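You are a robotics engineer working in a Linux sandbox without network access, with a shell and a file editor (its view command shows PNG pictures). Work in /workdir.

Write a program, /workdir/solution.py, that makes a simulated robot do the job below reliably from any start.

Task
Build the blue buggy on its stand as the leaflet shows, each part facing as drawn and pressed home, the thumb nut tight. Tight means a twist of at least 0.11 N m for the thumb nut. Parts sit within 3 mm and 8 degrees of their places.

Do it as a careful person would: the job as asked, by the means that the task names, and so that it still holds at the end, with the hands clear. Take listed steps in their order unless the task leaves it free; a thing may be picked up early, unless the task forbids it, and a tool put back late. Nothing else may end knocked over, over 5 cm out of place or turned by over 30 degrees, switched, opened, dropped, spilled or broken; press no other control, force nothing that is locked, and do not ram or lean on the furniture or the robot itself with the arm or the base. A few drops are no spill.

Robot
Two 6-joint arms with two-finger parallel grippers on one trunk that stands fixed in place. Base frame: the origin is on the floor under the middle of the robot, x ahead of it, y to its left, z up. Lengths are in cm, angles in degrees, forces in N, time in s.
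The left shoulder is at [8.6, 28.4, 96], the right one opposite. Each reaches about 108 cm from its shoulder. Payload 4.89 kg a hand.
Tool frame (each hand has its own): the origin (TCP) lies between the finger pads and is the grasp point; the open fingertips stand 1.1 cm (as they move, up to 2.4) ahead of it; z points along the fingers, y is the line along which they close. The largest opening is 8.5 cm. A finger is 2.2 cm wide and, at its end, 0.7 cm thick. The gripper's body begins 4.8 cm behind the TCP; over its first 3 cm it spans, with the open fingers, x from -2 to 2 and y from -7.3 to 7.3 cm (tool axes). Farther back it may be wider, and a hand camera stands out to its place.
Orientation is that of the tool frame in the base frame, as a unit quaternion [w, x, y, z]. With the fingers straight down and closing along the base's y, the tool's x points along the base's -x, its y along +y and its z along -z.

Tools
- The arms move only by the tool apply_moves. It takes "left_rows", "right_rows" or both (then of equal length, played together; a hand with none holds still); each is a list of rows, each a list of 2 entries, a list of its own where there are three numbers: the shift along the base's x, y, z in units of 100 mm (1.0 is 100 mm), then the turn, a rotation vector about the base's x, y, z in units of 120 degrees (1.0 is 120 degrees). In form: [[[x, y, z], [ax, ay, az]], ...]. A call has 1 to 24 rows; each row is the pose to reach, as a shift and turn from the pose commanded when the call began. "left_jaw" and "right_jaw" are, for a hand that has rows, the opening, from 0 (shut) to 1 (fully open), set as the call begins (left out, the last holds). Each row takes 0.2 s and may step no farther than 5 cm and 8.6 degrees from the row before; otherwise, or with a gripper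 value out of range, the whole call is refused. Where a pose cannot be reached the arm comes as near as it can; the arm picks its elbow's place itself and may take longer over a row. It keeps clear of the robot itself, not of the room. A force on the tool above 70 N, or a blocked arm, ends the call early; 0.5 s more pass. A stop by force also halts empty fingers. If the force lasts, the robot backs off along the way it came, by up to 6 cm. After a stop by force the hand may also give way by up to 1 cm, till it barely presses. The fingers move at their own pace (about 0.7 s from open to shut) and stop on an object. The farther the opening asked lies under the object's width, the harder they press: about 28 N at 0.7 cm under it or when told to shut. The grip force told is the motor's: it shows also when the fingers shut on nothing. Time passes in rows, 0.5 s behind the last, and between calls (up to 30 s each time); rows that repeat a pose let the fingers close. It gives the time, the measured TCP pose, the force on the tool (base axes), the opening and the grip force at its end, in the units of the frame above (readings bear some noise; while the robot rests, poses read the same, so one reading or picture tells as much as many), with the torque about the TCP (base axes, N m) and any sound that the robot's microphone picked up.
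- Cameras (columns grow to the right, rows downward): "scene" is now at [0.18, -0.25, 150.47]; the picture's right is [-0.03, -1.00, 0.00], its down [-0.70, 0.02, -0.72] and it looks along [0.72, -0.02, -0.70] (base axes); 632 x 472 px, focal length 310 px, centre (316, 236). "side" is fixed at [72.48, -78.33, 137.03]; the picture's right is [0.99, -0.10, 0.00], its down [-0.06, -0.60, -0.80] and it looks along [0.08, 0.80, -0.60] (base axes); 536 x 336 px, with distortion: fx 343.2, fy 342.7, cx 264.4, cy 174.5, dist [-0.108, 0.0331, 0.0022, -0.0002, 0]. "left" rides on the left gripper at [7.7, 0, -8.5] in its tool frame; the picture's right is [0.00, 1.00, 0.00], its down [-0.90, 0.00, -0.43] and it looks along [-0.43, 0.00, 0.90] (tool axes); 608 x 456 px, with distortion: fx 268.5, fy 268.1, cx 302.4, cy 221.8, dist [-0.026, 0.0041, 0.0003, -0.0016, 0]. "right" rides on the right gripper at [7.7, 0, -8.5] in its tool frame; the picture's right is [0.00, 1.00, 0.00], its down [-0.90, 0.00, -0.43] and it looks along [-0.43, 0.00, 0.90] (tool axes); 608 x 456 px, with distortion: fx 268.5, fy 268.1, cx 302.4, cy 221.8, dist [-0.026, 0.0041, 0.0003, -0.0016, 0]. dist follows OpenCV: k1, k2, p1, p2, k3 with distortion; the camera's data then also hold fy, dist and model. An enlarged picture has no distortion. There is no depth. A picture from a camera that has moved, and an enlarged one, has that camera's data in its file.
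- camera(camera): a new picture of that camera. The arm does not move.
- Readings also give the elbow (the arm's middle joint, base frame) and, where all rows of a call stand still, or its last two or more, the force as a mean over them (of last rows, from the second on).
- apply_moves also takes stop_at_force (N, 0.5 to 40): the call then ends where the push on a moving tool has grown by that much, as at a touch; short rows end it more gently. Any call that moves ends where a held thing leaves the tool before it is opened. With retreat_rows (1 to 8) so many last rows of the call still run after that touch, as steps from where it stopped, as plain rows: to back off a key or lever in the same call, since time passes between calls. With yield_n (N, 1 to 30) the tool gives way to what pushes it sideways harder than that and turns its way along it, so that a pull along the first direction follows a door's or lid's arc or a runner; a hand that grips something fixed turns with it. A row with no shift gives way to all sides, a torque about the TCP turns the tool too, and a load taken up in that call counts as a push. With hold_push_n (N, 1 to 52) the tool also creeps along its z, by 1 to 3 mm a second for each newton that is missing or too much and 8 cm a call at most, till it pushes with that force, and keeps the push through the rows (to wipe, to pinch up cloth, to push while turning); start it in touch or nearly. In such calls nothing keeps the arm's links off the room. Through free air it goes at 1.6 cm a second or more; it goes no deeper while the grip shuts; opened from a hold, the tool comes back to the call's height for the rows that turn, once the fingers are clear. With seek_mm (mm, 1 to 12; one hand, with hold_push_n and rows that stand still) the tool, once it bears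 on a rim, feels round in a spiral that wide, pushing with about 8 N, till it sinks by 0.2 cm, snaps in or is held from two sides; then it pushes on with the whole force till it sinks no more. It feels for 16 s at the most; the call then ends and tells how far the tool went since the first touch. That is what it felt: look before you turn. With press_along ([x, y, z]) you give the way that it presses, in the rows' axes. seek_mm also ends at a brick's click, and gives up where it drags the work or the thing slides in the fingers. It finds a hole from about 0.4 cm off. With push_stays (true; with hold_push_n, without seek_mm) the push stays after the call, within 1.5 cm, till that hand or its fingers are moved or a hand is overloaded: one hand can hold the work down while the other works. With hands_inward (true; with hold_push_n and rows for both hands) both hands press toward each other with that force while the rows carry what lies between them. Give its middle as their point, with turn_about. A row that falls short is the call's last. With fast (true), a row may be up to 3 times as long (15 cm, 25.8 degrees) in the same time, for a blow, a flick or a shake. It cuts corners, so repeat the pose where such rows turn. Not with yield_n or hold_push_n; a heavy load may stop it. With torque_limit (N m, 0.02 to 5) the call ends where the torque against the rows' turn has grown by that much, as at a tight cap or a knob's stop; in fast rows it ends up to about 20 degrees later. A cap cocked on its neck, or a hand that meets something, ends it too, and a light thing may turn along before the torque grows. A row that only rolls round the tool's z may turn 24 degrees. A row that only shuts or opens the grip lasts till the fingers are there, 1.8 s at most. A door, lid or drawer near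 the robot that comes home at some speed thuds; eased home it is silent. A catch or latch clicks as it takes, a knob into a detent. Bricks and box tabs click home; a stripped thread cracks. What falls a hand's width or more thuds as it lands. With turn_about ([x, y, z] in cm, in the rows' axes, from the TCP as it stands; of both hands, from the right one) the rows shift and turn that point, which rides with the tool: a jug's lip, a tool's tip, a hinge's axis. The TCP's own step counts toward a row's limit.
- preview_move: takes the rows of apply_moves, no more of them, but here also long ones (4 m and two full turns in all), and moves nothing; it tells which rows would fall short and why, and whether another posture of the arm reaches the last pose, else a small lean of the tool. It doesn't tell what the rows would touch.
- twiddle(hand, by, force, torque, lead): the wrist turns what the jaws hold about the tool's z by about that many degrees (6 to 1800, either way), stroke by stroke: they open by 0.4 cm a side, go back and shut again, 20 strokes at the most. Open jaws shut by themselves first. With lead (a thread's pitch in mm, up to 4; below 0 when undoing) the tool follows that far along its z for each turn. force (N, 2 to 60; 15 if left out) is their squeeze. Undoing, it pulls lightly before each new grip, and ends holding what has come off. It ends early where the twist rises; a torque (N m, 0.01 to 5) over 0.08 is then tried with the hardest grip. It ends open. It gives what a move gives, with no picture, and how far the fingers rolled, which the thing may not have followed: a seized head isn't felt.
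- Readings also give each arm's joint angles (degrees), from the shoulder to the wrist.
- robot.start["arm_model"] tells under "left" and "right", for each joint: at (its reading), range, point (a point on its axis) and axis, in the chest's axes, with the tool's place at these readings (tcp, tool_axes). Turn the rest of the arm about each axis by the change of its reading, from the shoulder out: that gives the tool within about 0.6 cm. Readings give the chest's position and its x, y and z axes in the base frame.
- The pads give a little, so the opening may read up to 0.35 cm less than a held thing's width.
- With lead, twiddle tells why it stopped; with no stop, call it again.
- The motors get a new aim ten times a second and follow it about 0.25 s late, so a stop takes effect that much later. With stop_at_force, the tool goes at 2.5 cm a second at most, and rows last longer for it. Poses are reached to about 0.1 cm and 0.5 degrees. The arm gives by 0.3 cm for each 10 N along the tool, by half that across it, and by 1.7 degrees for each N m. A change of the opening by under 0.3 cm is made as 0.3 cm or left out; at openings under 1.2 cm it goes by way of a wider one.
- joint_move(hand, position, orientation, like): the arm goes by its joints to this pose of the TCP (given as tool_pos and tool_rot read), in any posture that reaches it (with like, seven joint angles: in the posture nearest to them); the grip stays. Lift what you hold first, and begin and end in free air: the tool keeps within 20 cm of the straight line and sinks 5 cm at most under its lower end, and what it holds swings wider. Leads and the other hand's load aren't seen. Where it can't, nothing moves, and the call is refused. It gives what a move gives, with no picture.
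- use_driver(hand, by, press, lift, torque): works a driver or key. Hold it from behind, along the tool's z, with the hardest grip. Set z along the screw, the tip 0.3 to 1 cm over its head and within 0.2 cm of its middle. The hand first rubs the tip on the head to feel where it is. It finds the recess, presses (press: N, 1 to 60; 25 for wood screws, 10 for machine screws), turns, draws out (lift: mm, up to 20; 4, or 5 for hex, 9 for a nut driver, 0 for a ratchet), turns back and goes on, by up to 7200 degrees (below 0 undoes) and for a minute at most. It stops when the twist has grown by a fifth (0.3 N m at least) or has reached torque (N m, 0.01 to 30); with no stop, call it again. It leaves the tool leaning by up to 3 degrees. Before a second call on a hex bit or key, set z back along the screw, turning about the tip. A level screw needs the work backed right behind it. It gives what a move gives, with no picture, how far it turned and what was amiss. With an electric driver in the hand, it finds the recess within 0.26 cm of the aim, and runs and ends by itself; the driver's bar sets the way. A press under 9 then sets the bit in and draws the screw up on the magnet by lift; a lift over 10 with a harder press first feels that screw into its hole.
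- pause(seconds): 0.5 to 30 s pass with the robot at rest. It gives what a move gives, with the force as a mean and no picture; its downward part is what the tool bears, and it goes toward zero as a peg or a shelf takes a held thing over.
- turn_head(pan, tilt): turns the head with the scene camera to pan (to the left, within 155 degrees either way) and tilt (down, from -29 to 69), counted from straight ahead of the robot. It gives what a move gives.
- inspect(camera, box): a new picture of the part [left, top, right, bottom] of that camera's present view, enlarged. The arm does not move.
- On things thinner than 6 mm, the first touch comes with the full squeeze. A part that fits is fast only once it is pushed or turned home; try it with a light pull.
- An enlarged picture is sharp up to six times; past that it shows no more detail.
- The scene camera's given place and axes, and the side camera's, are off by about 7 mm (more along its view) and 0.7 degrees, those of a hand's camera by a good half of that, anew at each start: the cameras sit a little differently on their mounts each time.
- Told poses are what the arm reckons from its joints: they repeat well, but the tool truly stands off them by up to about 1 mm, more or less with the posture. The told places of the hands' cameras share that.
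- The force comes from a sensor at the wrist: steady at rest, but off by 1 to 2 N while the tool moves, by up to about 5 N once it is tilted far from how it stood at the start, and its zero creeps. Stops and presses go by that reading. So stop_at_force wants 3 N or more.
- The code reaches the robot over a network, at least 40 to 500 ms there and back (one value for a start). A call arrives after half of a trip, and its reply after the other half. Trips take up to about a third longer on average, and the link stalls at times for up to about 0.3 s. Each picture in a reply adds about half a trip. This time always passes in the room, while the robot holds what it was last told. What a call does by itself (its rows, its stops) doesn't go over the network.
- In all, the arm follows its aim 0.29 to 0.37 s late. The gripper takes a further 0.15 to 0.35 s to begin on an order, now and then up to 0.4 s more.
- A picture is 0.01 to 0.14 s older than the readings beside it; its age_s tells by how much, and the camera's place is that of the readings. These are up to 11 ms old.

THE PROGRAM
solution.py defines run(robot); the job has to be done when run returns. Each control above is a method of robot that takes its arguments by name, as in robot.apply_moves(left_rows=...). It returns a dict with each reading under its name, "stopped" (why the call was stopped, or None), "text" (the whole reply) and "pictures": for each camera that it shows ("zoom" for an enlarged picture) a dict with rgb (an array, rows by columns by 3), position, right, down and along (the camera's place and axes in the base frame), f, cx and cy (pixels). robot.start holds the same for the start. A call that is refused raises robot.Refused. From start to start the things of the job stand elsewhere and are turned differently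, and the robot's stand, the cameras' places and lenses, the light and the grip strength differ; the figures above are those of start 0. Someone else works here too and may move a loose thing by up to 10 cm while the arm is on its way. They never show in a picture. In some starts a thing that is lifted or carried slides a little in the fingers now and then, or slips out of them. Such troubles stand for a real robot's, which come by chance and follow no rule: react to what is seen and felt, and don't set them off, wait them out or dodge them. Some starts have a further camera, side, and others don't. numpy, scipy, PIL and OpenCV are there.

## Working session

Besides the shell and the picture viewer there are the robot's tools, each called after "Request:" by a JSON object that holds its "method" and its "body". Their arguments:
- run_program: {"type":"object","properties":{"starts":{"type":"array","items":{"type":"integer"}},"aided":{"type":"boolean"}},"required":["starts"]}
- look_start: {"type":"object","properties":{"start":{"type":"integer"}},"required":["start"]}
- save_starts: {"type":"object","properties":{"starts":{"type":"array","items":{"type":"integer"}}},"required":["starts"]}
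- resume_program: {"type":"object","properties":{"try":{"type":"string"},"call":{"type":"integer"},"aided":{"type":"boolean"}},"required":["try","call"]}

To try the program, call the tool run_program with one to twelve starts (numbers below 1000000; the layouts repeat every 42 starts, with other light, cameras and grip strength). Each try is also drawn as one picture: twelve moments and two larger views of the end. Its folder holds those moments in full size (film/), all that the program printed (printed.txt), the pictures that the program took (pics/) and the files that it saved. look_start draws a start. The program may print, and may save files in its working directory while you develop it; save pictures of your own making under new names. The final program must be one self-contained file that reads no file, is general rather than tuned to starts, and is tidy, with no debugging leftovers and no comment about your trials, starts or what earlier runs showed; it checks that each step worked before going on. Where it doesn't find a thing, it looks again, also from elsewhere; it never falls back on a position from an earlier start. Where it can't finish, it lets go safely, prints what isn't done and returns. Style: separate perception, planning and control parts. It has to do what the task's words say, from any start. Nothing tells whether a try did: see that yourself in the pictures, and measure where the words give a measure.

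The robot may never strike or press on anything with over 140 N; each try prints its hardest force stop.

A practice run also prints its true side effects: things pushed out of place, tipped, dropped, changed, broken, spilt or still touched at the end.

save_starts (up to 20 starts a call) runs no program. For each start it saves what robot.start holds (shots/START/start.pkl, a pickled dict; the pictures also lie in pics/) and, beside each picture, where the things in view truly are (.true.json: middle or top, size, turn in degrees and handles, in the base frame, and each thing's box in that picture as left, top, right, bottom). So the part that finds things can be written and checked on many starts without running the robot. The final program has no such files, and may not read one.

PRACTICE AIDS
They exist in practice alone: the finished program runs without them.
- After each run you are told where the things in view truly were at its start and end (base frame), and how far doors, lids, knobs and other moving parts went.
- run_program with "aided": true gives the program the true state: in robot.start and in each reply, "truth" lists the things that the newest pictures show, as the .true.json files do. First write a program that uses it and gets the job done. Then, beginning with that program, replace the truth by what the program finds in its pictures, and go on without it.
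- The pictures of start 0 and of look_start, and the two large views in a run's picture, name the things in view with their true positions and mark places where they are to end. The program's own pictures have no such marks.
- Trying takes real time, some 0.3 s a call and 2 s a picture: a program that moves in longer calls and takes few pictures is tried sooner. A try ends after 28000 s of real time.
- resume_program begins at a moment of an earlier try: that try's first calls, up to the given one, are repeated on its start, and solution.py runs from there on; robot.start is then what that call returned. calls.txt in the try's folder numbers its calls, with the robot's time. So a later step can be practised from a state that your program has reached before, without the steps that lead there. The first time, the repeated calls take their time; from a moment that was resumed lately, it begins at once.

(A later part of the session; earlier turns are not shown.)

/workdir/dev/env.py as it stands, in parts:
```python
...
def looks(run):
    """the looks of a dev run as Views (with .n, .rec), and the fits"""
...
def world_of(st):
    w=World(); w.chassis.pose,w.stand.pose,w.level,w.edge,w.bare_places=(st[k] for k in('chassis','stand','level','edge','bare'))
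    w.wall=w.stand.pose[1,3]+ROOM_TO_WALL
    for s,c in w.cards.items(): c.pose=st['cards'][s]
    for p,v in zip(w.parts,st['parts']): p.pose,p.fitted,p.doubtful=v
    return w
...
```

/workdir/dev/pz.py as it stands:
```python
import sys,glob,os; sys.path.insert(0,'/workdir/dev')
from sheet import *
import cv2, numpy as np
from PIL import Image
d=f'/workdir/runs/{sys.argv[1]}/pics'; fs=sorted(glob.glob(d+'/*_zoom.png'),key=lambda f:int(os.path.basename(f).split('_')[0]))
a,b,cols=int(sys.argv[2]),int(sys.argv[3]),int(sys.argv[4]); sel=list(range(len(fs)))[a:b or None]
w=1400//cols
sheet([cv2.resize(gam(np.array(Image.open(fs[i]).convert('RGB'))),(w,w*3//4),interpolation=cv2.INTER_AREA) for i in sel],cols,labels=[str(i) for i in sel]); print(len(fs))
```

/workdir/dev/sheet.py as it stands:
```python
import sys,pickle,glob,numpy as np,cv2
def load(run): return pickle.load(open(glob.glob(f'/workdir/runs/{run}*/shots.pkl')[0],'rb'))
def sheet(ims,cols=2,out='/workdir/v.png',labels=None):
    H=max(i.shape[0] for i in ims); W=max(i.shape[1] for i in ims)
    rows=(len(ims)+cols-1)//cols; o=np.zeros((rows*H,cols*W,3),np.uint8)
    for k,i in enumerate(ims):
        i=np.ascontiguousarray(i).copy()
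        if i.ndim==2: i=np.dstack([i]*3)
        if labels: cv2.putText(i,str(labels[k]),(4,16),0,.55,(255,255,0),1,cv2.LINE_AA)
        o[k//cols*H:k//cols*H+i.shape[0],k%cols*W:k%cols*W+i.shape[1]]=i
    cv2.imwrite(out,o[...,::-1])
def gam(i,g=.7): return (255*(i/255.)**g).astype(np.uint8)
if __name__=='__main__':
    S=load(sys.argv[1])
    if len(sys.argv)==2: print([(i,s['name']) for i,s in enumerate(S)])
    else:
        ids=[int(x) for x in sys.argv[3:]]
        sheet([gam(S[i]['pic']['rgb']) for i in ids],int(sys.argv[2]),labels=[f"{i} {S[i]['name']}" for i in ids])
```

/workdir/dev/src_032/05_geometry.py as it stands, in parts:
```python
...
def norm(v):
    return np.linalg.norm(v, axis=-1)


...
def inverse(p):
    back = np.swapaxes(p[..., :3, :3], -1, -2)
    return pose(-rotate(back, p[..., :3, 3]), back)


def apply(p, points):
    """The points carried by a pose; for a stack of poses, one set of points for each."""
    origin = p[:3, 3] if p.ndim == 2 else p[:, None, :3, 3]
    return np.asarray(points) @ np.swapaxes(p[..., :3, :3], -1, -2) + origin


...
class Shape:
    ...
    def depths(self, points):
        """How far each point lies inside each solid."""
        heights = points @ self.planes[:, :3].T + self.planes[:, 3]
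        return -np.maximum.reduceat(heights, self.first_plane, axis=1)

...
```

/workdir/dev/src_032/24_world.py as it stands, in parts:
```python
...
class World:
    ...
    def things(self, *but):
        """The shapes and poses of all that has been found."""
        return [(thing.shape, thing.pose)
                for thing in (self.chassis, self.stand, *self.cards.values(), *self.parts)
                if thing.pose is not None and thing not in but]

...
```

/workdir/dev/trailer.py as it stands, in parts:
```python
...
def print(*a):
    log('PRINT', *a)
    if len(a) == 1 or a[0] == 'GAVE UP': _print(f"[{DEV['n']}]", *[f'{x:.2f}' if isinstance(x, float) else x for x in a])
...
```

View /workdir/v1.png

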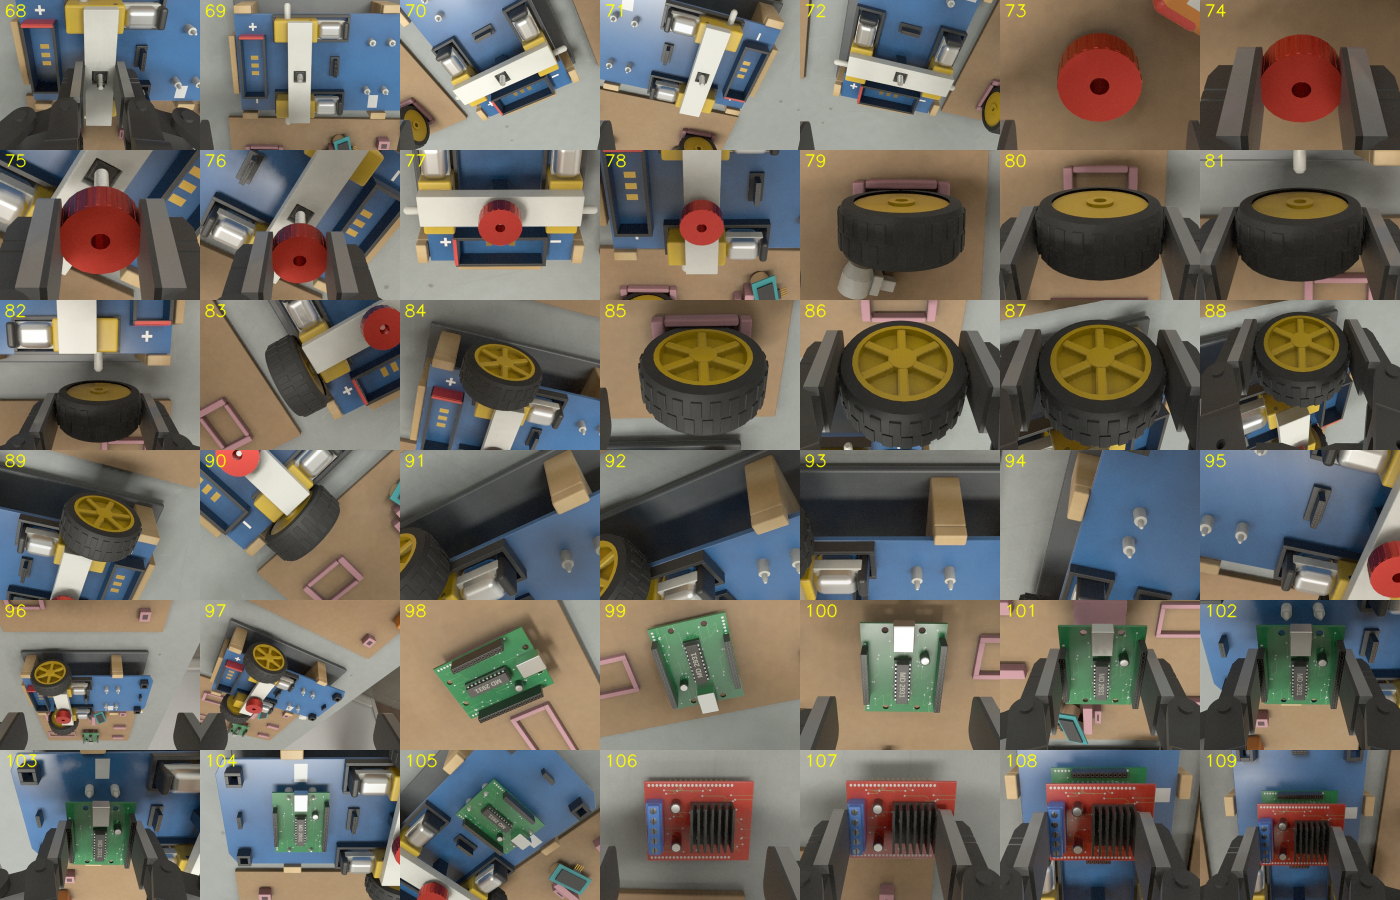

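View /workdir/v2.png

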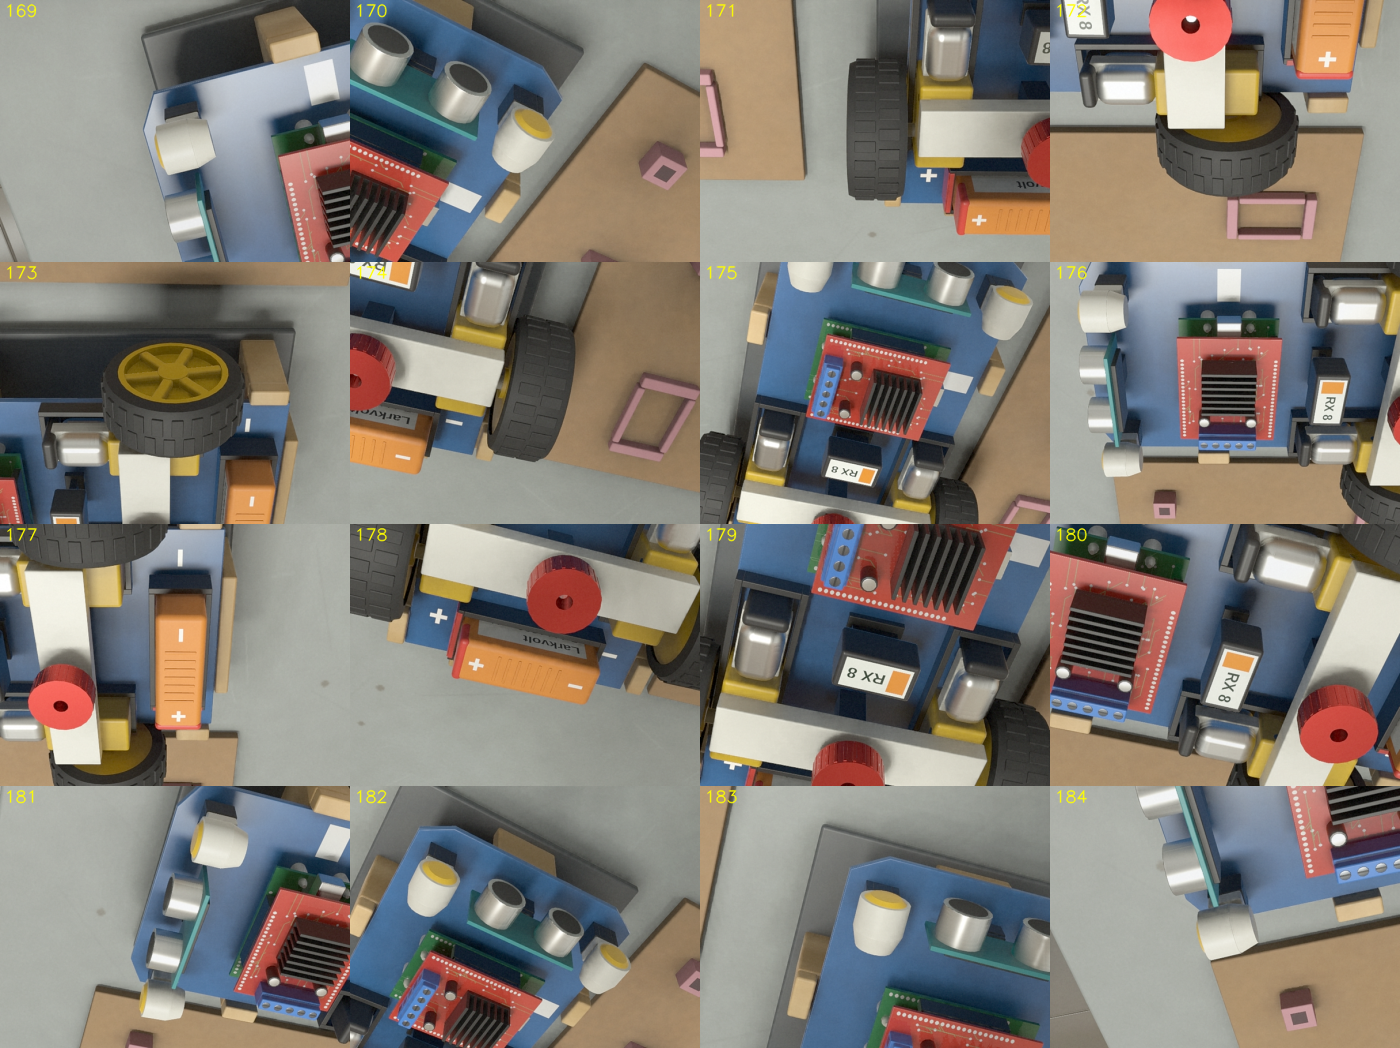

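View /workdir/v3.png

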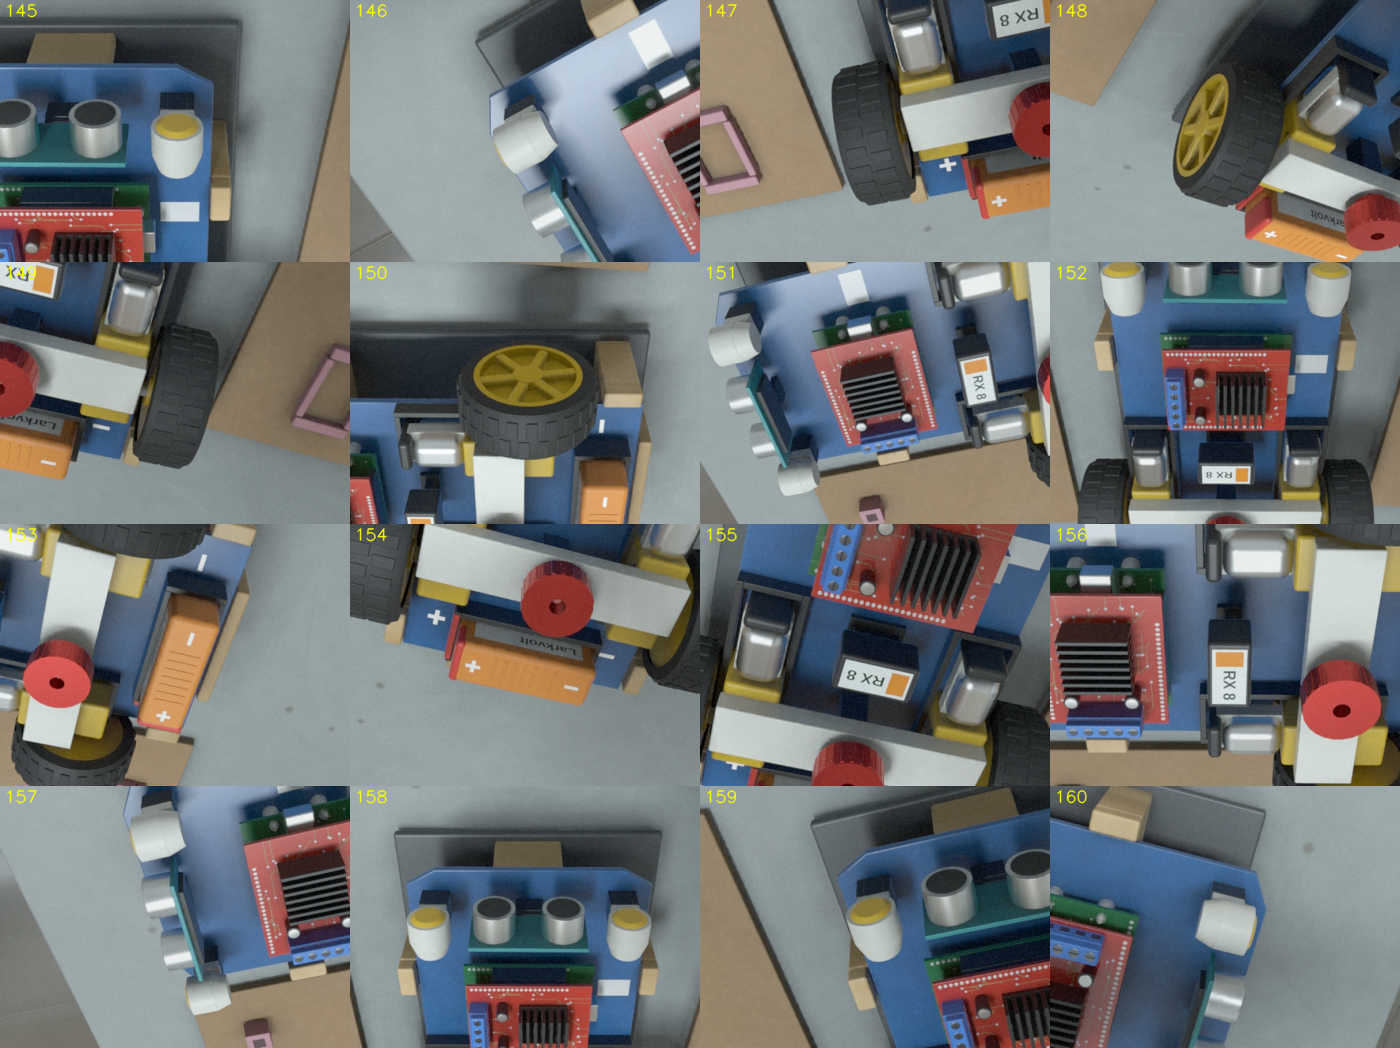

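```bash
cd /workdir; python3 dev/pz.py 032_start40 8 57 7; cp v.png v1.png; awk '$4=="inspect"{k++; if(k>=88&&k<=102) print k-1,$0}' runs/032_start40/calls.txt | tr '\n' ';'; awk '$4=="inspect"{k++; if(k>=10&&k<=60) printf "%d:%d ", k-1,$1}' runs/032_start40/calls.txt
```

```text
185
87 288 797.2 s inspect;88 292 807.5 s inspect;89 305 838.7 s inspect;90 308 844.6 s inspect;91 310 852.1 s inspect;92 312 854.0 s inspect;93 322 884.5 s inspect;94 324 888.2 s inspect;95 326 894.1 s inspect;96 329 903.9 s inspect;97 331 906.4 s inspect;98 335 916.9 s inspect;99 338 922.4 s inspect;100 341 931.6 s inspect;101 346 940.2 s inspect;9:26 10:28 11:29 12:31 13:34 14:37 15:40 16:42 17:45 18:47 19:50 20:52 21:55 22:57 23:59 24:61 25:63 26:65 27:68 28:70 29:73 30:75 31:77 32:80 33:82 34:85 35:88 36:91 37:93 38:96 39:98 40:101 41:103 42:106 43:108 44:110 45:113 46:115 47:118 48:120 49:123 50:126 51:131 52:135 53:136 54:140 55:144 56:147 57:151 58:156 59:160 
```

View /workdir/v1.png

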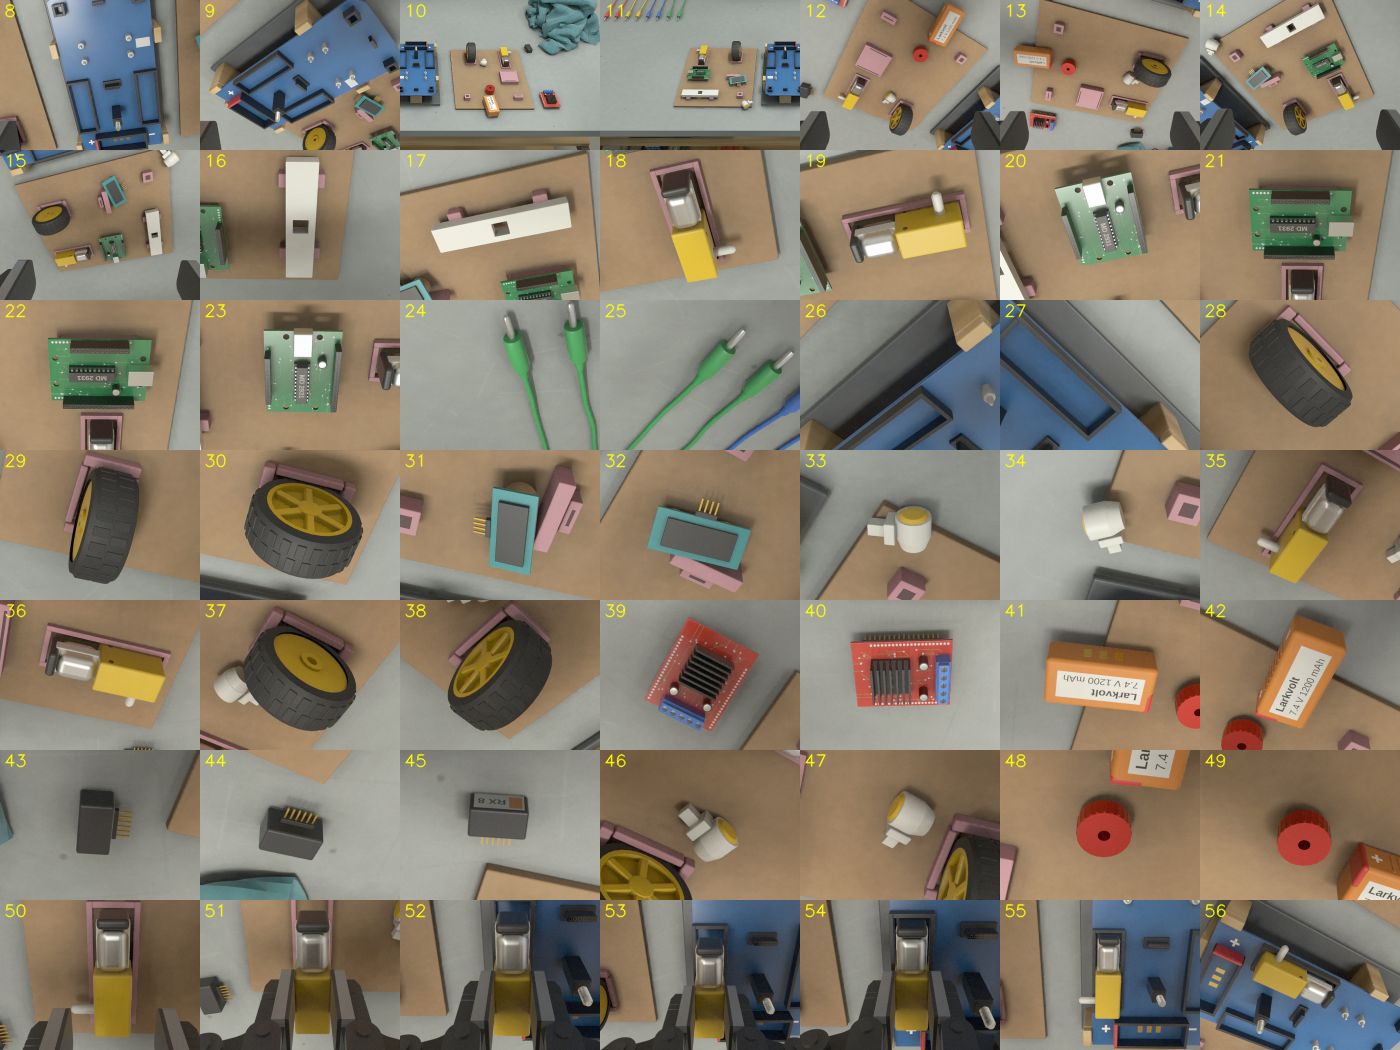

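```bash
cd /workdir; python3 dev/build.py stop='right motor'; cat src/20_views.py | sed -n 1,205p; cat src/22_search.py
```

```text
3066 lines

# ======================================================================================
# Perception
# ======================================================================================

def told_pose(picture):
    return pose(picture['position'], squared([picture[k] for k in ('right', 'down', 'along')]))


def in_sight(points, eye, things):
    """Which points none of the things hides from the eye."""
    seen = np.ones(len(points), bool)
    rays = unit(points - eye)
    for shape, where in things:
        near = norm(np.cross(rays, apply(where, shape.middle) - eye)) < shape.radius
        near = np.flatnonzero(near & seen)
        if len(near):
            back = inverse(where)
            seen[near] = ~shape.hides(apply(back, points[near]), apply(back, eye))
    return seen


class Camera:
    """A camera's lens, and what is learnt about it: its error on its mount, its colour cast."""

    def __init__(self, picture):
        self.focal, self.centre = picture['f'], np.array([picture['cx'], picture['cy']])
        self.size = np.array(picture['rgb'].shape[1::-1])
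        self.error = np.eye(4)
        self.white = None

    def box_around(self, told, point, half):
        """The part of the picture that reaches half a width to either side of a point."""
        local = apply(inverse(told @ self.error), point)
        depth = max(local[2], 1)
        reach = np.minimum(half * self.focal / depth * np.array([1, 0.75]), self.size / 2 - 1)
        middle = np.clip(local[:2] / depth * self.focal + self.centre, reach, self.size - reach)
        return [int(edge) for edge in (*(middle - reach), *(middle + reach))]


class View:
    """An enlarged picture, with the things that may stand between it and what it shows."""

    def __init__(self, picture, camera, blockers=()):
        self.camera, self.blockers = camera, list(blockers)
        self.rgb = np.asarray(picture['rgb'], np.float32)
        self.focal, self.centre = picture['f'], np.array([picture['cx'], picture['cy']]) - 0.5
        self.told = told_pose(picture)
        self.size = np.array(self.rgb.shape[1::-1])

    @property
    def pose(self):
        return self.told @ self.camera.error

    @property
    def eye(self):
        return self.pose[:3, 3]

    def project(self, points):
        local = apply(inverse(self.pose), points)
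        return local[..., :2] / np.maximum(local[..., 2:], 0.1) * self.focal + self.centre

    def on_level(self, pixels, height):
        """Where the rays through some pixels meet a level plane."""
        flat = (np.asarray(pixels, float) - self.centre) / self.focal
        rays = np.concatenate([flat, np.ones_like(flat[..., :1])], -1) @ self.pose[:3, :3].T
        return self.eye + rays * (height - self.eye[2]) / np.minimum(rays[..., 2:], -1e-3)

    def scale(self, point):
        """Pixels to the cm at a point."""
        return self.focal / max((point - self.eye) @ self.pose[:3, 2], 0.1)

    def shows(self, points, others=()):
        """Which points lie in the picture with no blocker or other thing before them."""
        pixels = self.project(points)
        seen = np.all((pixels > 3) & (pixels < self.size - 4), axis=1)
        seen[seen] = in_sight(points[seen], self.eye, [*self.blockers, *others])
        return seen

    def sample(self, pixels, image=None):
        pixels = pixels.astype(np.float32)
        return cv2.remap(self.rgb if image is None else image, pixels[..., 0], pixels[..., 1],
                         cv2.INTER_LINEAR, borderMode=cv2.BORDER_REPLICATE)


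@dataclass
class EdgeHits:
    """Model edges in one view, and the steps in colour found on either side of them."""
    index: np.ndarray
    normals: np.ndarray
    levers: np.ndarray
    weights: np.ndarray
    offsets: np.ndarray
    strengths: np.ndarray
    pixel: float

    def match(self, twist, spread):
        """Each edge's likeliest offset after the twist, and how far to trust it."""
        moved = self.levers @ twist
        spread = max(spread, 0.8 * self.pixel)
        odds = self.strengths * np.exp(-0.5 * ((self.offsets - moved[:, None]) / spread) ** 2)
        best = odds.argmax(1)[:, None]
        odds, offsets = (np.take_along_axis(v, best, 1)[:, 0] for v in (odds, self.offsets))
        return offsets, self.weights * odds


def find_edges(view, shape, where, reach, others=(), most=400):
    """Looks for steps in colour within reach of the shape's edges."""
    index, points, normals, weights = shape.contour(apply(inverse(where), view.eye), most)
    points, normals = apply(where, points), normals @ where[:3, :3].T
    seen = view.shows(points, others) & view.shows(points + 0.06 * normals, others)
    index, points, normals, weights = index[seen], points[seen], normals[seen], weights[seen]
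    levers = np.c_[normals, np.cross(points - where[:3, 3], normals)]
    pixel = 1 / view.scale(apply(where, shape.middle))
    if not len(points):
        return EdgeHits(index, normals, levers, weights, np.zeros((0, 1)), np.zeros((0, 1)), pixel)
    step = max(0.75 * pixel, reach / 22)
    offsets = np.arange(-int(reach / step) - 4, int(reach / step) + 5) * step
    at = view.project(points)
    across = (view.project(points + 0.01 * normals) - at) / 0.01
    along = unit(across) @ [[0, 1], [-1, 0]] * 1.5
    lines = at[:, None] + offsets[None, :, None] * across[:, None]
    colours = sum(view.sample(lines + k * along[:, None]) for k in (-1, 0, 1)) / 3
    fine = ndimage.gaussian_filter1d(colours, 1.1, axis=1, order=1, mode='nearest')
    level = ndimage.gaussian_filter1d(colours.mean(2), 3, axis=1, mode='nearest')
    slope = norm(fine)
    left, middle, right = slope[:, :-2], slope[:, 1:-1], slope[:, 2:]
    peak = (middle > left) & (middle >= right)
    between = 0.5 * (left - right) / np.minimum(left - 2 * middle + right, -1e-6)
    contrast = np.maximum(middle - 1.2, 0) / (level[:, 1:-1] + 40)
    strengths = np.where(peak, contrast / (contrast + 0.025), 0)
    top = np.argsort(-strengths, axis=1)[:, :6]
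    places = np.take_along_axis(offsets[1:-1] + step * np.clip(between, -1, 1), top, 1)
    return EdgeHits(index, normals, levers, weights, places,
                    np.take_along_axis(strengths, top, 1), pixel)


@dataclass
class Fit:
    """A pose found in pictures, how well it fits, and how sharply they fix it."""
    pose: np.ndarray
    edges: float
    information: np.ndarray
    seen: int
    paint: float = 0.0
    sunk: float = 0.0

    @property
    def score(self):
        return self.edges + self.paint - 0.5 * self.sunk

    @property
    def good(self):
        """Whether edges and colours agree; in shade or glare, many edges make up for colours."""
        return self.edges > 0.42 and self.paint > 0.3 and self.score > 0.95 or \
            self.edges > 0.52 and self.paint > 0.15 and self.seen > 400

    @property
    def hidden(self):
        return self.seen < 50

    @property
    def confirmed(self):
        """Whether it bears out an expected pose; for that the edges do."""
        return self.good or self.edges > 0.5 and not self.hidden

    @property
    def evidence(self):
        return self.edges + 0.15 * np.log1p(self.seen)


def belief(where, shift, degrees, axes=np.eye(3)):
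    """A prior: the pose, known to about these shifts along and angles about some axes."""
    spreads = np.r_[shift * np.ones(3), np.radians(degrees) * np.ones(3)]
    frame = np.kron(np.eye(2), axes) / spreads
    return where, frame @ frame.T


def levelled(where):
    return pose(where[:3, 3], shortest_turn(where[:3, 2], Z) @ where[:3, :3])


def refine(views, shape, where, spread=0.2, prior=None, others=(), most=400):
    """Fits the shape's edges to the pictures, starting from a pose about spread off.

    The prior is a pose and the information matrix of a twist away from it.
    """
    loose = np.diag([1.0] * 3 + [shape.radius ** 2] * 3)
    spreads = [s for s in (0.3, 0.18, 0.1) if s <= spread] + [0.055, 0.035]
    for wide in spreads:
        hits = [find_edges(v, shape, where, 2.5 * wide, others, most) for v in views]
        levers = np.concatenate([h.levers for h in hits])
        twist = np.zeros(6)
        for narrow in np.linspace(1, 0.6, 5) * wide:
            offsets, trust = np.concatenate([h.match(twist, narrow) for h in hits], axis=1)
            information = (levers.T * trust) @ levers / 0.15 ** 2
            matrix, vector = information + 4 * loose, levers.T @ (trust * offsets) / 0.15 ** 2
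            if prior is not None:
                matrix = matrix + prior[1]
                vector = vector + prior[1] @ twist_between(where, prior[0])
            twist = np.linalg.solve(matrix, vector)
        where = twisted(where, twist)
    found = sum(h.match(twist, 0.035)[1].sum() for h in hits)
    return Fit(where, found / max(sum(h.weights.sum() for h in hits), 20), information, len(levers))


def colour_features(rgb):
    """Two chroma coordinates and the log of the brightness, for table-balanced colours."""
    red, green, blue = np.moveaxis(rgb, -1, 0)
    total = red + green + blue + 0.25
    return np.stack([(red - green) / total, (red + green - 2 * blue) / (2 * total),
                     np.log(total / 3.25)], -1)


@lru_cache(None)
def paint_table():
    """For a grid of balanced colours, the chance of each paint."""
    levels = (np.arange(64) + 0.5) / 28
    features = colour_features(np.stack(np.meshgrid(levels, levels, levels, indexing='ij'), -1))
    odds = []
    for name in PAINTS:
        hue, chroma, light, *spreads = PAINT_COLOURS[name]
        local = (features @ turn(Z, hue) - [chroma, 0, light]) / spreads
        odds.append((1 + (local ** 2).sum(-1) / 8) ** -5.5 / np.prod(spreads))
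    odds = np.stack(odds, -1).reshape(-1, len(PAINTS))
    return (odds / (odds.sum(1, keepdims=True) + 0.05)).astype(np.float32)


def paint_chances(view, rgb):
    cells = np.minimum(rgb / view.camera.white * 28, 63).astype(int)
    return paint_table()[(cells[..., 0] * 64 + cells[..., 1]) * 64 + cells[..., 2]]


def learn_white(views):
    """Takes the bare table's colour in some pictures of one camera as its white."""
    colours = np.concatenate([v.rgb[::3, ::3].reshape(-1, 3) for v in views])
    grey = colours[np.ptp(colours, axis=1) < 0.25 * colours.max(1)]
    grey = grey[grey.mean(1) > 0.65 * np.percentile(grey.mean(1), 80)]
    views[0].camera.white = np.median(grey, axis=0)


def paint_weights(paints):
    """Weights of skin samples that give small patches of colour a fair say."""
    weights = (np.bincount(paints, minlength=1)[paints] + 4.0) ** -0.5
    return np.where(paints == PAINTS.index('silver'), 0, weights)


def paint_match(views, shape, where, others=()):
    """How well the colours in the pictures agree with the shape at this pose."""
    total, weight = 0.0, 1.0
    for view in views:
        points, paints = shape.skin(apply(inverse(where), view.eye))
        points = apply(where, points)
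        seen = view.shows(points, others)
        if seen.any():
            colours = view.sample(view.project(points[seen])[None])[0]
            weights = paint_weights(paints[seen])
            total += weights @ paint_chances(view, colours)[np.arange(seen.sum()), paints[seen]]
            weight += weights.sum()
    return total / weight


def judge(views, shape, where, spread=0.2, prior=None, others=(), most=400):
    """Refines a pose, and scores its colours as well."""
    fit = refine(views, shape, where, spread, prior, others, most)
    fit.paint = paint_match(views, shape, fit.pose, others)
    return fit


def judge_lying(views, shape, where, spread, floor, others, most=400):
    """Judges a pose, and notes how much deeper it is in the floor than the views account for."""
    fit = judge(views, shape, where, spread, None, others, most)
    fit.sunk = max(floor - apply(fit.pose, shape.outline)[:, 2].min() - 0.5 / len(views), 0)
    return fit


class Finder:
    """Searches pictures for one shape over many rotations, by sliding point templates."""

    EDGE_POINTS, SKIN_POINTS, HALO_POINTS, BINS = 60, 36, 14, 8
    SIGHTS = sphere_points(320)

    def __init__(self, shape, cell):
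        self.shape, self.cell = shape, cell
        self.main_paint = np.bincount(shape.paints[shape.skin_solid]).argmax()
        self.templates = {}

    def _template(self, sight):
        """Edge, skin and halo points as seen along one sight line, with normals and paints."""
        if sight not in self.templates:
            shape, chance = self.shape, np.random.default_rng(sight)
            eye = shape.middle + self.SIGHTS[sight] * max(30, 4 * shape.radius)
            _, edges, normals, weights = shape.contour(eye, 300)
            halo = edges + 2 * self.cell * normals
            halo = halo[~shape.hides(2 * halo - eye, eye)]
            skin, paints = shape.skin(eye)
            picks = [chance.choice(len(w), n, len(w) < 2 * n, w / w.sum()) for w, n in (
                (weights ** 2, self.EDGE_POINTS), (paint_weights(paints) + 1e-6, self.SKIN_POINTS),
                (np.ones(len(halo)), self.HALO_POINTS))]
            points = np.concatenate([edges[picks[0]], skin[picks[1]], halo[picks[2]]])
            self.templates[sight] = points - shape.middle, normals[picks[0]], paints[picks[1]]
        return self.templates[sight]

    def _responses(self, view, centre, axes, half):
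        """Maps of edge direction and of paint, on a grid square to the line of sight."""
        fine = int(np.clip(self.cell * view.scale(centre) / 1.5, 1, 4))
        size = 2 * half + 1
        ticks = ((np.arange(size * fine) + 0.5) / fine - size / 2) * self.cell
        grid = centre + ticks[None, :, None] * axes[0] + ticks[:, None, None] * axes[1]
        blur = max(0.7, 0.4 * self.cell * view.scale(centre) / fine)
        rgb = view.sample(view.project(grid), cv2.GaussianBlur(view.rgb, (0, 0), blur))
        level = cv2.blur(rgb.mean(2), (5, 5)) + 40
        dx, dy = (cv2.Sobel(rgb, cv2.CV_32F, *d) / 8 for d in ((1, 0), (0, 1)))
        xx, yy, xy = ((p * q).sum(2) for p, q in ((dx, dx), (dy, dy), (dx, dy)))
        contrast = np.maximum(np.sqrt(xx + yy) - 1.2, 0) / level
        strength, direction = contrast / (contrast + 0.04), 0.5 * np.arctan2(2 * xy, xx - yy)
        maps = [strength * np.cos(direction - k * np.pi / self.BINS) ** 8 for k in range(self.BINS)]
        chances = paint_chances(view, rgb)
        maps += [*np.moveaxis(chances, -1, 0), 1 - chances[..., self.main_paint]]
        maps = np.array(maps).reshape(-1, size, fine, size, fine)
        maps = np.concatenate([maps[:self.BINS].max((2, 4)), maps[self.BINS:].mean((2, 4))])
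        return (100 * maps + 150 * ndimage.maximum_filter(maps, (1, 3, 3))).astype(np.uint8)

    def _slide(self, view, centre, rotations, shifts):
        """The score of each rotation at each shift across the line of sight."""
        toward, distance = unit(view.eye - centre), norm(view.eye - centre)
        across = unit(np.cross(toward, view.pose[:3, 1]))
        axes = np.array([across, np.cross(toward, across), toward])
        reach = int(1.15 * self.shape.radius / self.cell) + 4
        windows = sliding_window_view(self._responses(view, centre, axes, reach + shifts),
                                      (2 * shifts + 1,) * 2, axis=(1, 2))
        nearest = (toward @ rotations @ self.SIGHTS.T).argmax(1)
        sights, which = np.unique(nearest, return_inverse=True)
        points, normals, paints = (np.array(t)[which] for t in zip(*map(self._template, sights)))
        onto = (axes @ rotations).transpose(0, 2, 1)
        points, normals = points @ onto, normals @ onto
        cells = np.rint(points[..., :2] / (1 - points[..., 2:] / distance) / self.cell).astype(int)
        cells = np.clip(cells + reach, 0, 2 * reach)
        bins = np.rint(np.arctan2(normals[..., 1], normals[..., 0]) / np.pi * self.BINS).astype(int)
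        halo = np.full((len(rotations), self.HALO_POINTS), self.BINS + len(PAINTS))
        channels = np.concatenate([bins % self.BINS, self.BINS + paints, halo], axis=1)
        scores = np.zeros((len(rotations), 2 * shifts + 1, 2 * shifts + 1), np.uint16)
        for k in range(channels.shape[1]):
            scores += windows[channels[:, k], cells[:, k, 1], cells[:, k, 0]]
        return scores, axes

    def guesses(self, views, centre, reach, rotations, places, count):
        """The best distinct poses; places gives, for a rotation, where the middle may lie."""
        shifts = int((reach + 0.5) / self.cell) + 1
        slid = [self._slide(view, centre, rotations, shifts) for view in views]
        found = []
        for k in np.argsort(-sum(s.max((1, 2)).astype(int) for s, _ in slid))[:400]:
            middles = places(rotations[k])
            total = np.zeros(len(middles))
            for view, (scores, axes) in zip(views, slid):
                local = (middles - centre) @ axes.T
                cells = local[:, :2] / (1 - local[:, 2:] / norm(view.eye - centre)) / self.cell
                cells = np.rint(cells).astype(int) + shifts
                inside = np.all((cells >= 0) & (cells <= 2 * shifts), axis=1)
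                total[inside] += scores[k, cells[inside, 1], cells[inside, 0]]
            origin = middles[total.argmax()] - rotations[k] @ self.shape.middle
            found.append((total.max(), pose(origin, rotations[k])))
        chosen = []
        for _, where in sorted(found, key=lambda f: -f[0]):
            if all(np.sum(where[:3, :3] * c[:3, :3]) < 2.88 or
                   norm(where[:3, 3] - c[:3, 3]) > 4 * self.cell for c in chosen):
                chosen.append(where)
                if len(chosen) == count:
                    break
        return chosen

    def lying(self, views, centre, reach, rotations, floors, count=14, others=()):
        """The best fit with its middle near the centre and its foot on one of the floors."""
        ticks = np.arange(-reach, reach + 1e-6, self.cell)
        feet = grid(ticks + centre[0], ticks + centre[1], floors)
        outline = self.shape.outline - self.shape.middle
        guesses = self.guesses(views, centre, reach, rotations,
                               lambda rot: feet - Z * (outline @ rot[2]).min(), count)
        fits = [judge_lying(views, self.shape, where, 2 * self.cell, min(floors), others, 160)
                for where in guesses]
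        fits.sort(key=lambda fit: -fit.score)
        return max((judge_lying(views, self.shape, fit.pose, 0.2, min(floors), others)
                    for fit in fits[:3]), key=lambda fit: fit.score)


def spins(ups, step):
    """The rotations that turn one of these directions of a part upward, at every heading."""
    return np.concatenate([turn(Z, np.arange(0, 360, step)) @ shortest_turn(up, Z) for up in ups])


@lru_cache(None)
def finder(shape):
    return Finder(shape, 0.2 if shape.radius < 8 else 0.4)


@lru_cache(None)
def any_rotation():
    return np.concatenate([spins(sphere_points(90), 15), spins([X, -X, Y, -Y, Z, -Z], 10)])
```

Request:
{"method": "run_program", "body": {"starts": [40]}}

```text
start 40: the program ran to its end; ended at 290 s after 143 calls; force stops 0; side effects: none; picture: runs/033_start40/film.png
truly, at the start (base frame, cm): gear motor middle [86.8, 24.2, 75.7], turned 174.0 degrees; gear motor middle [85.9, -25.9, 75.7], turned 4.0 degrees; motor clamp middle [71.6, 22.0, 75.8], turned -91.0 degrees; buggy wheel middle [86.7, 13.8, 77.4], turned 4.0 degrees; head lamp middle [68.5, 9.6, 75.3], turned -59.0 degrees; buggy wheel middle [86.0, -15.5, 77.4], turned 4.0 degrees; head lamp middle [84.3, -19.2, 75.3], turned -17.0 degrees; thumb nut middle [73.3, -19.4, 75.3], turned 29.0 degrees; orange battery pack middle [67.6, -18.9, 75.5], turned 7.0 degrees; kit controller middle [79.1, 23.5, 76.2], turned -91.0 degrees; driver shield middle [70.3, -34.5, 75.1], turned 2.0 degrees; distance sensor middle [76.3, 12.6, 75.4], turned 103.0 degrees; plug-in receiver middle [90.7, -32.9, 74.7], turned 11.0 degrees; chassis parts card middle [79.8, 18.4, 75.1], turned -91.0 degrees; power parts card middle [79.0, -20.0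, 74.8], turned -90.0 degrees; buggy chassis middle [78.3, 0.0, 79.8], turned -90.0 degrees
truly, at the end (base frame, cm): gear motor middle [86.8, 24.2, 75.7], turned 174.0 degrees; gear motor middle [85.9, -25.9, 75.7], turned 4.0 degrees; motor clamp middle [71.6, 22.0, 75.8], turned -91.0 degrees; buggy wheel middle [86.7, 13.8, 77.4], turned 4.0 degrees; head lamp middle [68.5, 9.6, 75.3], turned -59.0 degrees; buggy wheel middle [86.0, -15.5, 77.4], turned 4.0 degrees; head lamp middle [84.3, -19.2, 75.3], turned -17.0 degrees; thumb nut middle [73.3, -19.4, 75.3], turned 29.0 degrees; orange battery pack middle [67.6, -18.9, 75.5], turned 7.0 degrees; kit controller middle [79.1, 23.5, 76.2], turned -91.0 degrees; driver shield middle [70.3, -34.5, 75.1], turned 2.0 degrees; distance sensor middle [76.3, 12.6, 75.4], turned 103.0 degrees; plug-in receiver middle [90.7, -32.9, 74.7], turned 11.0 degrees
[141] Stopped: dev stop.
[143] Not done: right motor, left motor, motor clamp, thumb nut, right wheel, left wheel, controller, driver shield, battery pack, receiver, distance sensor, right lamp, left lamp.
calls 143 pictures 59 real 361
```

```bash
cd /workdir; grep -E "FIT|==" runs/033_start40/log.txt | sed -n '/locate controller/,/locate left wheel/p' | cut -c1-170; cat > dev/r43.py <<'E'
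from env import *
V,F=looks('033_start40')
for ns,s,l,T in F:
    if l=='find_near' and s=='controller':
        w=world_of(V[ns[-1]].rec['state']); p=w.parts[6]; shape=p.shape
        pts=apply(T,0.8*shape.skin_points[:80]+0.2*shape.middle)
        print(ns,T[:3,3],[round((o.depths(apply(inverse(t),pts)).max(1)>0.05).mean(),2) for o,t in w.things(p) if norm(apply(t,o.middle)-T[:3,3])<o.radius+shape.radius], 'level',w.level)
E
cd dev; python3 r43.py; cd ..; echo; grep -h "find_near controller" runs/031_*/log.txt runs/026_*/log.txt | cut -c1-110 | head -40
```

```text
== locate controller
   FIT find_near controller [52, 55] e0.64 p0.52 n753 [79.08 23.59 76.08] up [ 0.01 -0.    1.  ] [ 0.14  0.01 -0.17 -0.02 -0.53 -0.24]
   FIT find_near controller [57, 59] e0.64 p0.55 n733 [79.07 23.59 76.06] up [0.01 0.   1.  ] [-0.01 -0.01 -0.09 -0.19 -0.25 -0.03]
   FIT find_near controller [61, 63] e0.40 p0.33 n722 [108.1   36.33  76.43] up [ 0.9   0.   -0.44] [   1.71    1.19   -0.66  -25.09  130.74 -103.77]
   FIT find_near controller [65, 67] e0.38 p0.29 n712 [108.2   37.19  76.24] up [ 0.7  -0.06 -0.71] [   0.2    -0.77    0.63    7.54  -14.75 -174.76]
   FIT find_near controller [85, 88] e0.66 p0.67 n800 [78.95 23.6  76.29] up [-0.    0.01  1.  ] [  0.32   1.63  -1.83 111.28  15.31  22.89]
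== locate left wheel
[52, 55] [79.09 23.49 75.71] [np.float64(0.31), np.float64(0.0)] level 74.03012240329424
[57, 59] [79.08 23.5  75.69] [np.float64(0.31), np.float64(0.0)] level 74.03012240329424
[61, 63] [108.    35.99  76.59] [] level 74.03012240329424
[65, 67] [108.11  36.93  76.51] [] level 74.03012240329424
[85, 88] [78.94 23.51 75.92] [np.float64(0.0), np.float64(0.0)] level 74.03012240329424

   FIT find_near controller [52, 55] e0.69 p0.73 n800 [78.03 15.37 76.16] up [-0.01 -0.    1.  ] [ 0.03  0.02 
   FIT find_near controller [52, 55] e0.72 p0.71 n800 [78.03 15.37 76.26] up [-0.01  0.    1.  ] [-0.01  0.   
   FIT find_near controller [48, 51] e0.72 p0.73 n800 [83.27 19.97 76.2 ] up [ 0. -0.  1.] [ 0.02 -0.01 -0.05 
   FIT find_near controller [50, 53] e0.70 p0.72 n800 [78.06 15.34 76.3 ] up [-0.01  0.    1.  ] [-0.06 -0.04 
   FIT find_near controller [53, 56] e0.57 p0.53 n800 [76.38 19.17 76.29] up [-0.01  0.    1.  ] [-0.06 -0.02 
   FIT find_near controller [52, 55] e0.73 p0.70 n800 [79.85 25.98 76.27] up [-0.    0.01  1.  ] [ 0.   -0.01 
   FIT find_near controller [50, 53] e0.67 p0.58 n800 [78.18 25.04 76.23] up [-0.  0.  1.] [ 0.    0.01 -0.   
   FIT find_near controller [50, 53] e0.74 p0.68 n800 [76.83 34.76 76.08] up [0.01 0.   1.  ] [ 0.01  0.02 -0.
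   FIT find_near controller [53, 56] e0.58 p0.69 n797 [79.09 20.79 76.03] up [-0.02 -0.01  1.  ] [ 0.02 -0.09 
   FIT find_near controller [51, 54] e0.70 p0.71 n800 [77.32 25.39 76.15] up [-0.01  0.    1.  ] [ 0.01 -0.02 
   FIT find_near controller [52, 55] e0.69 p0.72 n800 [78.37 21.42 76.26] up [-0.  0.  1.] [-0.    0.02 -0.02 
   FIT find_near controller [45, 48] e0.76 p0.66 n800 [84.77 34.05 76.3 ] up [-0.  0.  1.] [-0.01  0.01 -0.01 
   FIT find_near controller [51, 54] e0.71 p0.64 n800 [79.78 25.65 76.16] up [-0.  0.  1.] [-0.04  0.05 -0.05 
   FIT find_near controller [49, 52] e0.68 p0.67 n800 [81.72 29.12 76.18] up [ 0. -0.  1.] [-0.03 -0.   -0.03 
   FIT find_near controller [49, 52] e0.74 p0.72 n800 [76.89 35.22 76.18] up [-0.01 -0.    1.  ] [ 0.03 -0.04 
   FIT find_near controller [50, 53] e0.74 p0.70 n800 [79.04 26.21 76.24] up [-0.01  0.    1.  ] [-0.02  0.03 
   FIT find_near controller [51, 54] e0.74 p0.72 n800 [78.2  25.12 76.31] up [-0.01  0.    1.  ] [-0.01  0.01 
   FIT find_near controller [51, 54] e0.71 p0.74 n800 [77.52 19.95 76.2 ] up [-0.01  0.    1.  ] [-0.04 -0.04 
   FIT find_near controller [51, 54] e0.78 p0.51 n800 [76.21 24.22 76.1 ] up [ 0. -0.  1.] [ 0.01  0.02 -0.05 
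   FIT find_near controller [50, 53] e0.69 p0.65 n800 [82.92 29.12 76.13] up [0.   0.01 1.  ] [-0.04  0.01 -0.
   FIT find_near controller [51, 54] e0.67 p0.73 n800 [78.23 19.89 76.21] up [-0.01  0.    1.  ] [-0.05  0.01 
   FIT find_near controller [51, 54] e0.67 p0.62 n800 [79.43 26.3  76.24] up [-0.  0.  1.] [-0.08  0.05 -0.03 
   FIT find_near controller [50, 53] e0.66 p0.74 n800 [78.29 25.07 76.17] up [-0.01  0.    1.  ] [-0.02  0.   
   FIT find_near controller [49, 52] e0.70 p0.59 n800 [83.63 30.74 76.22] up [-0.01 -0.    1.  ] [ 0.03  0.01 
```

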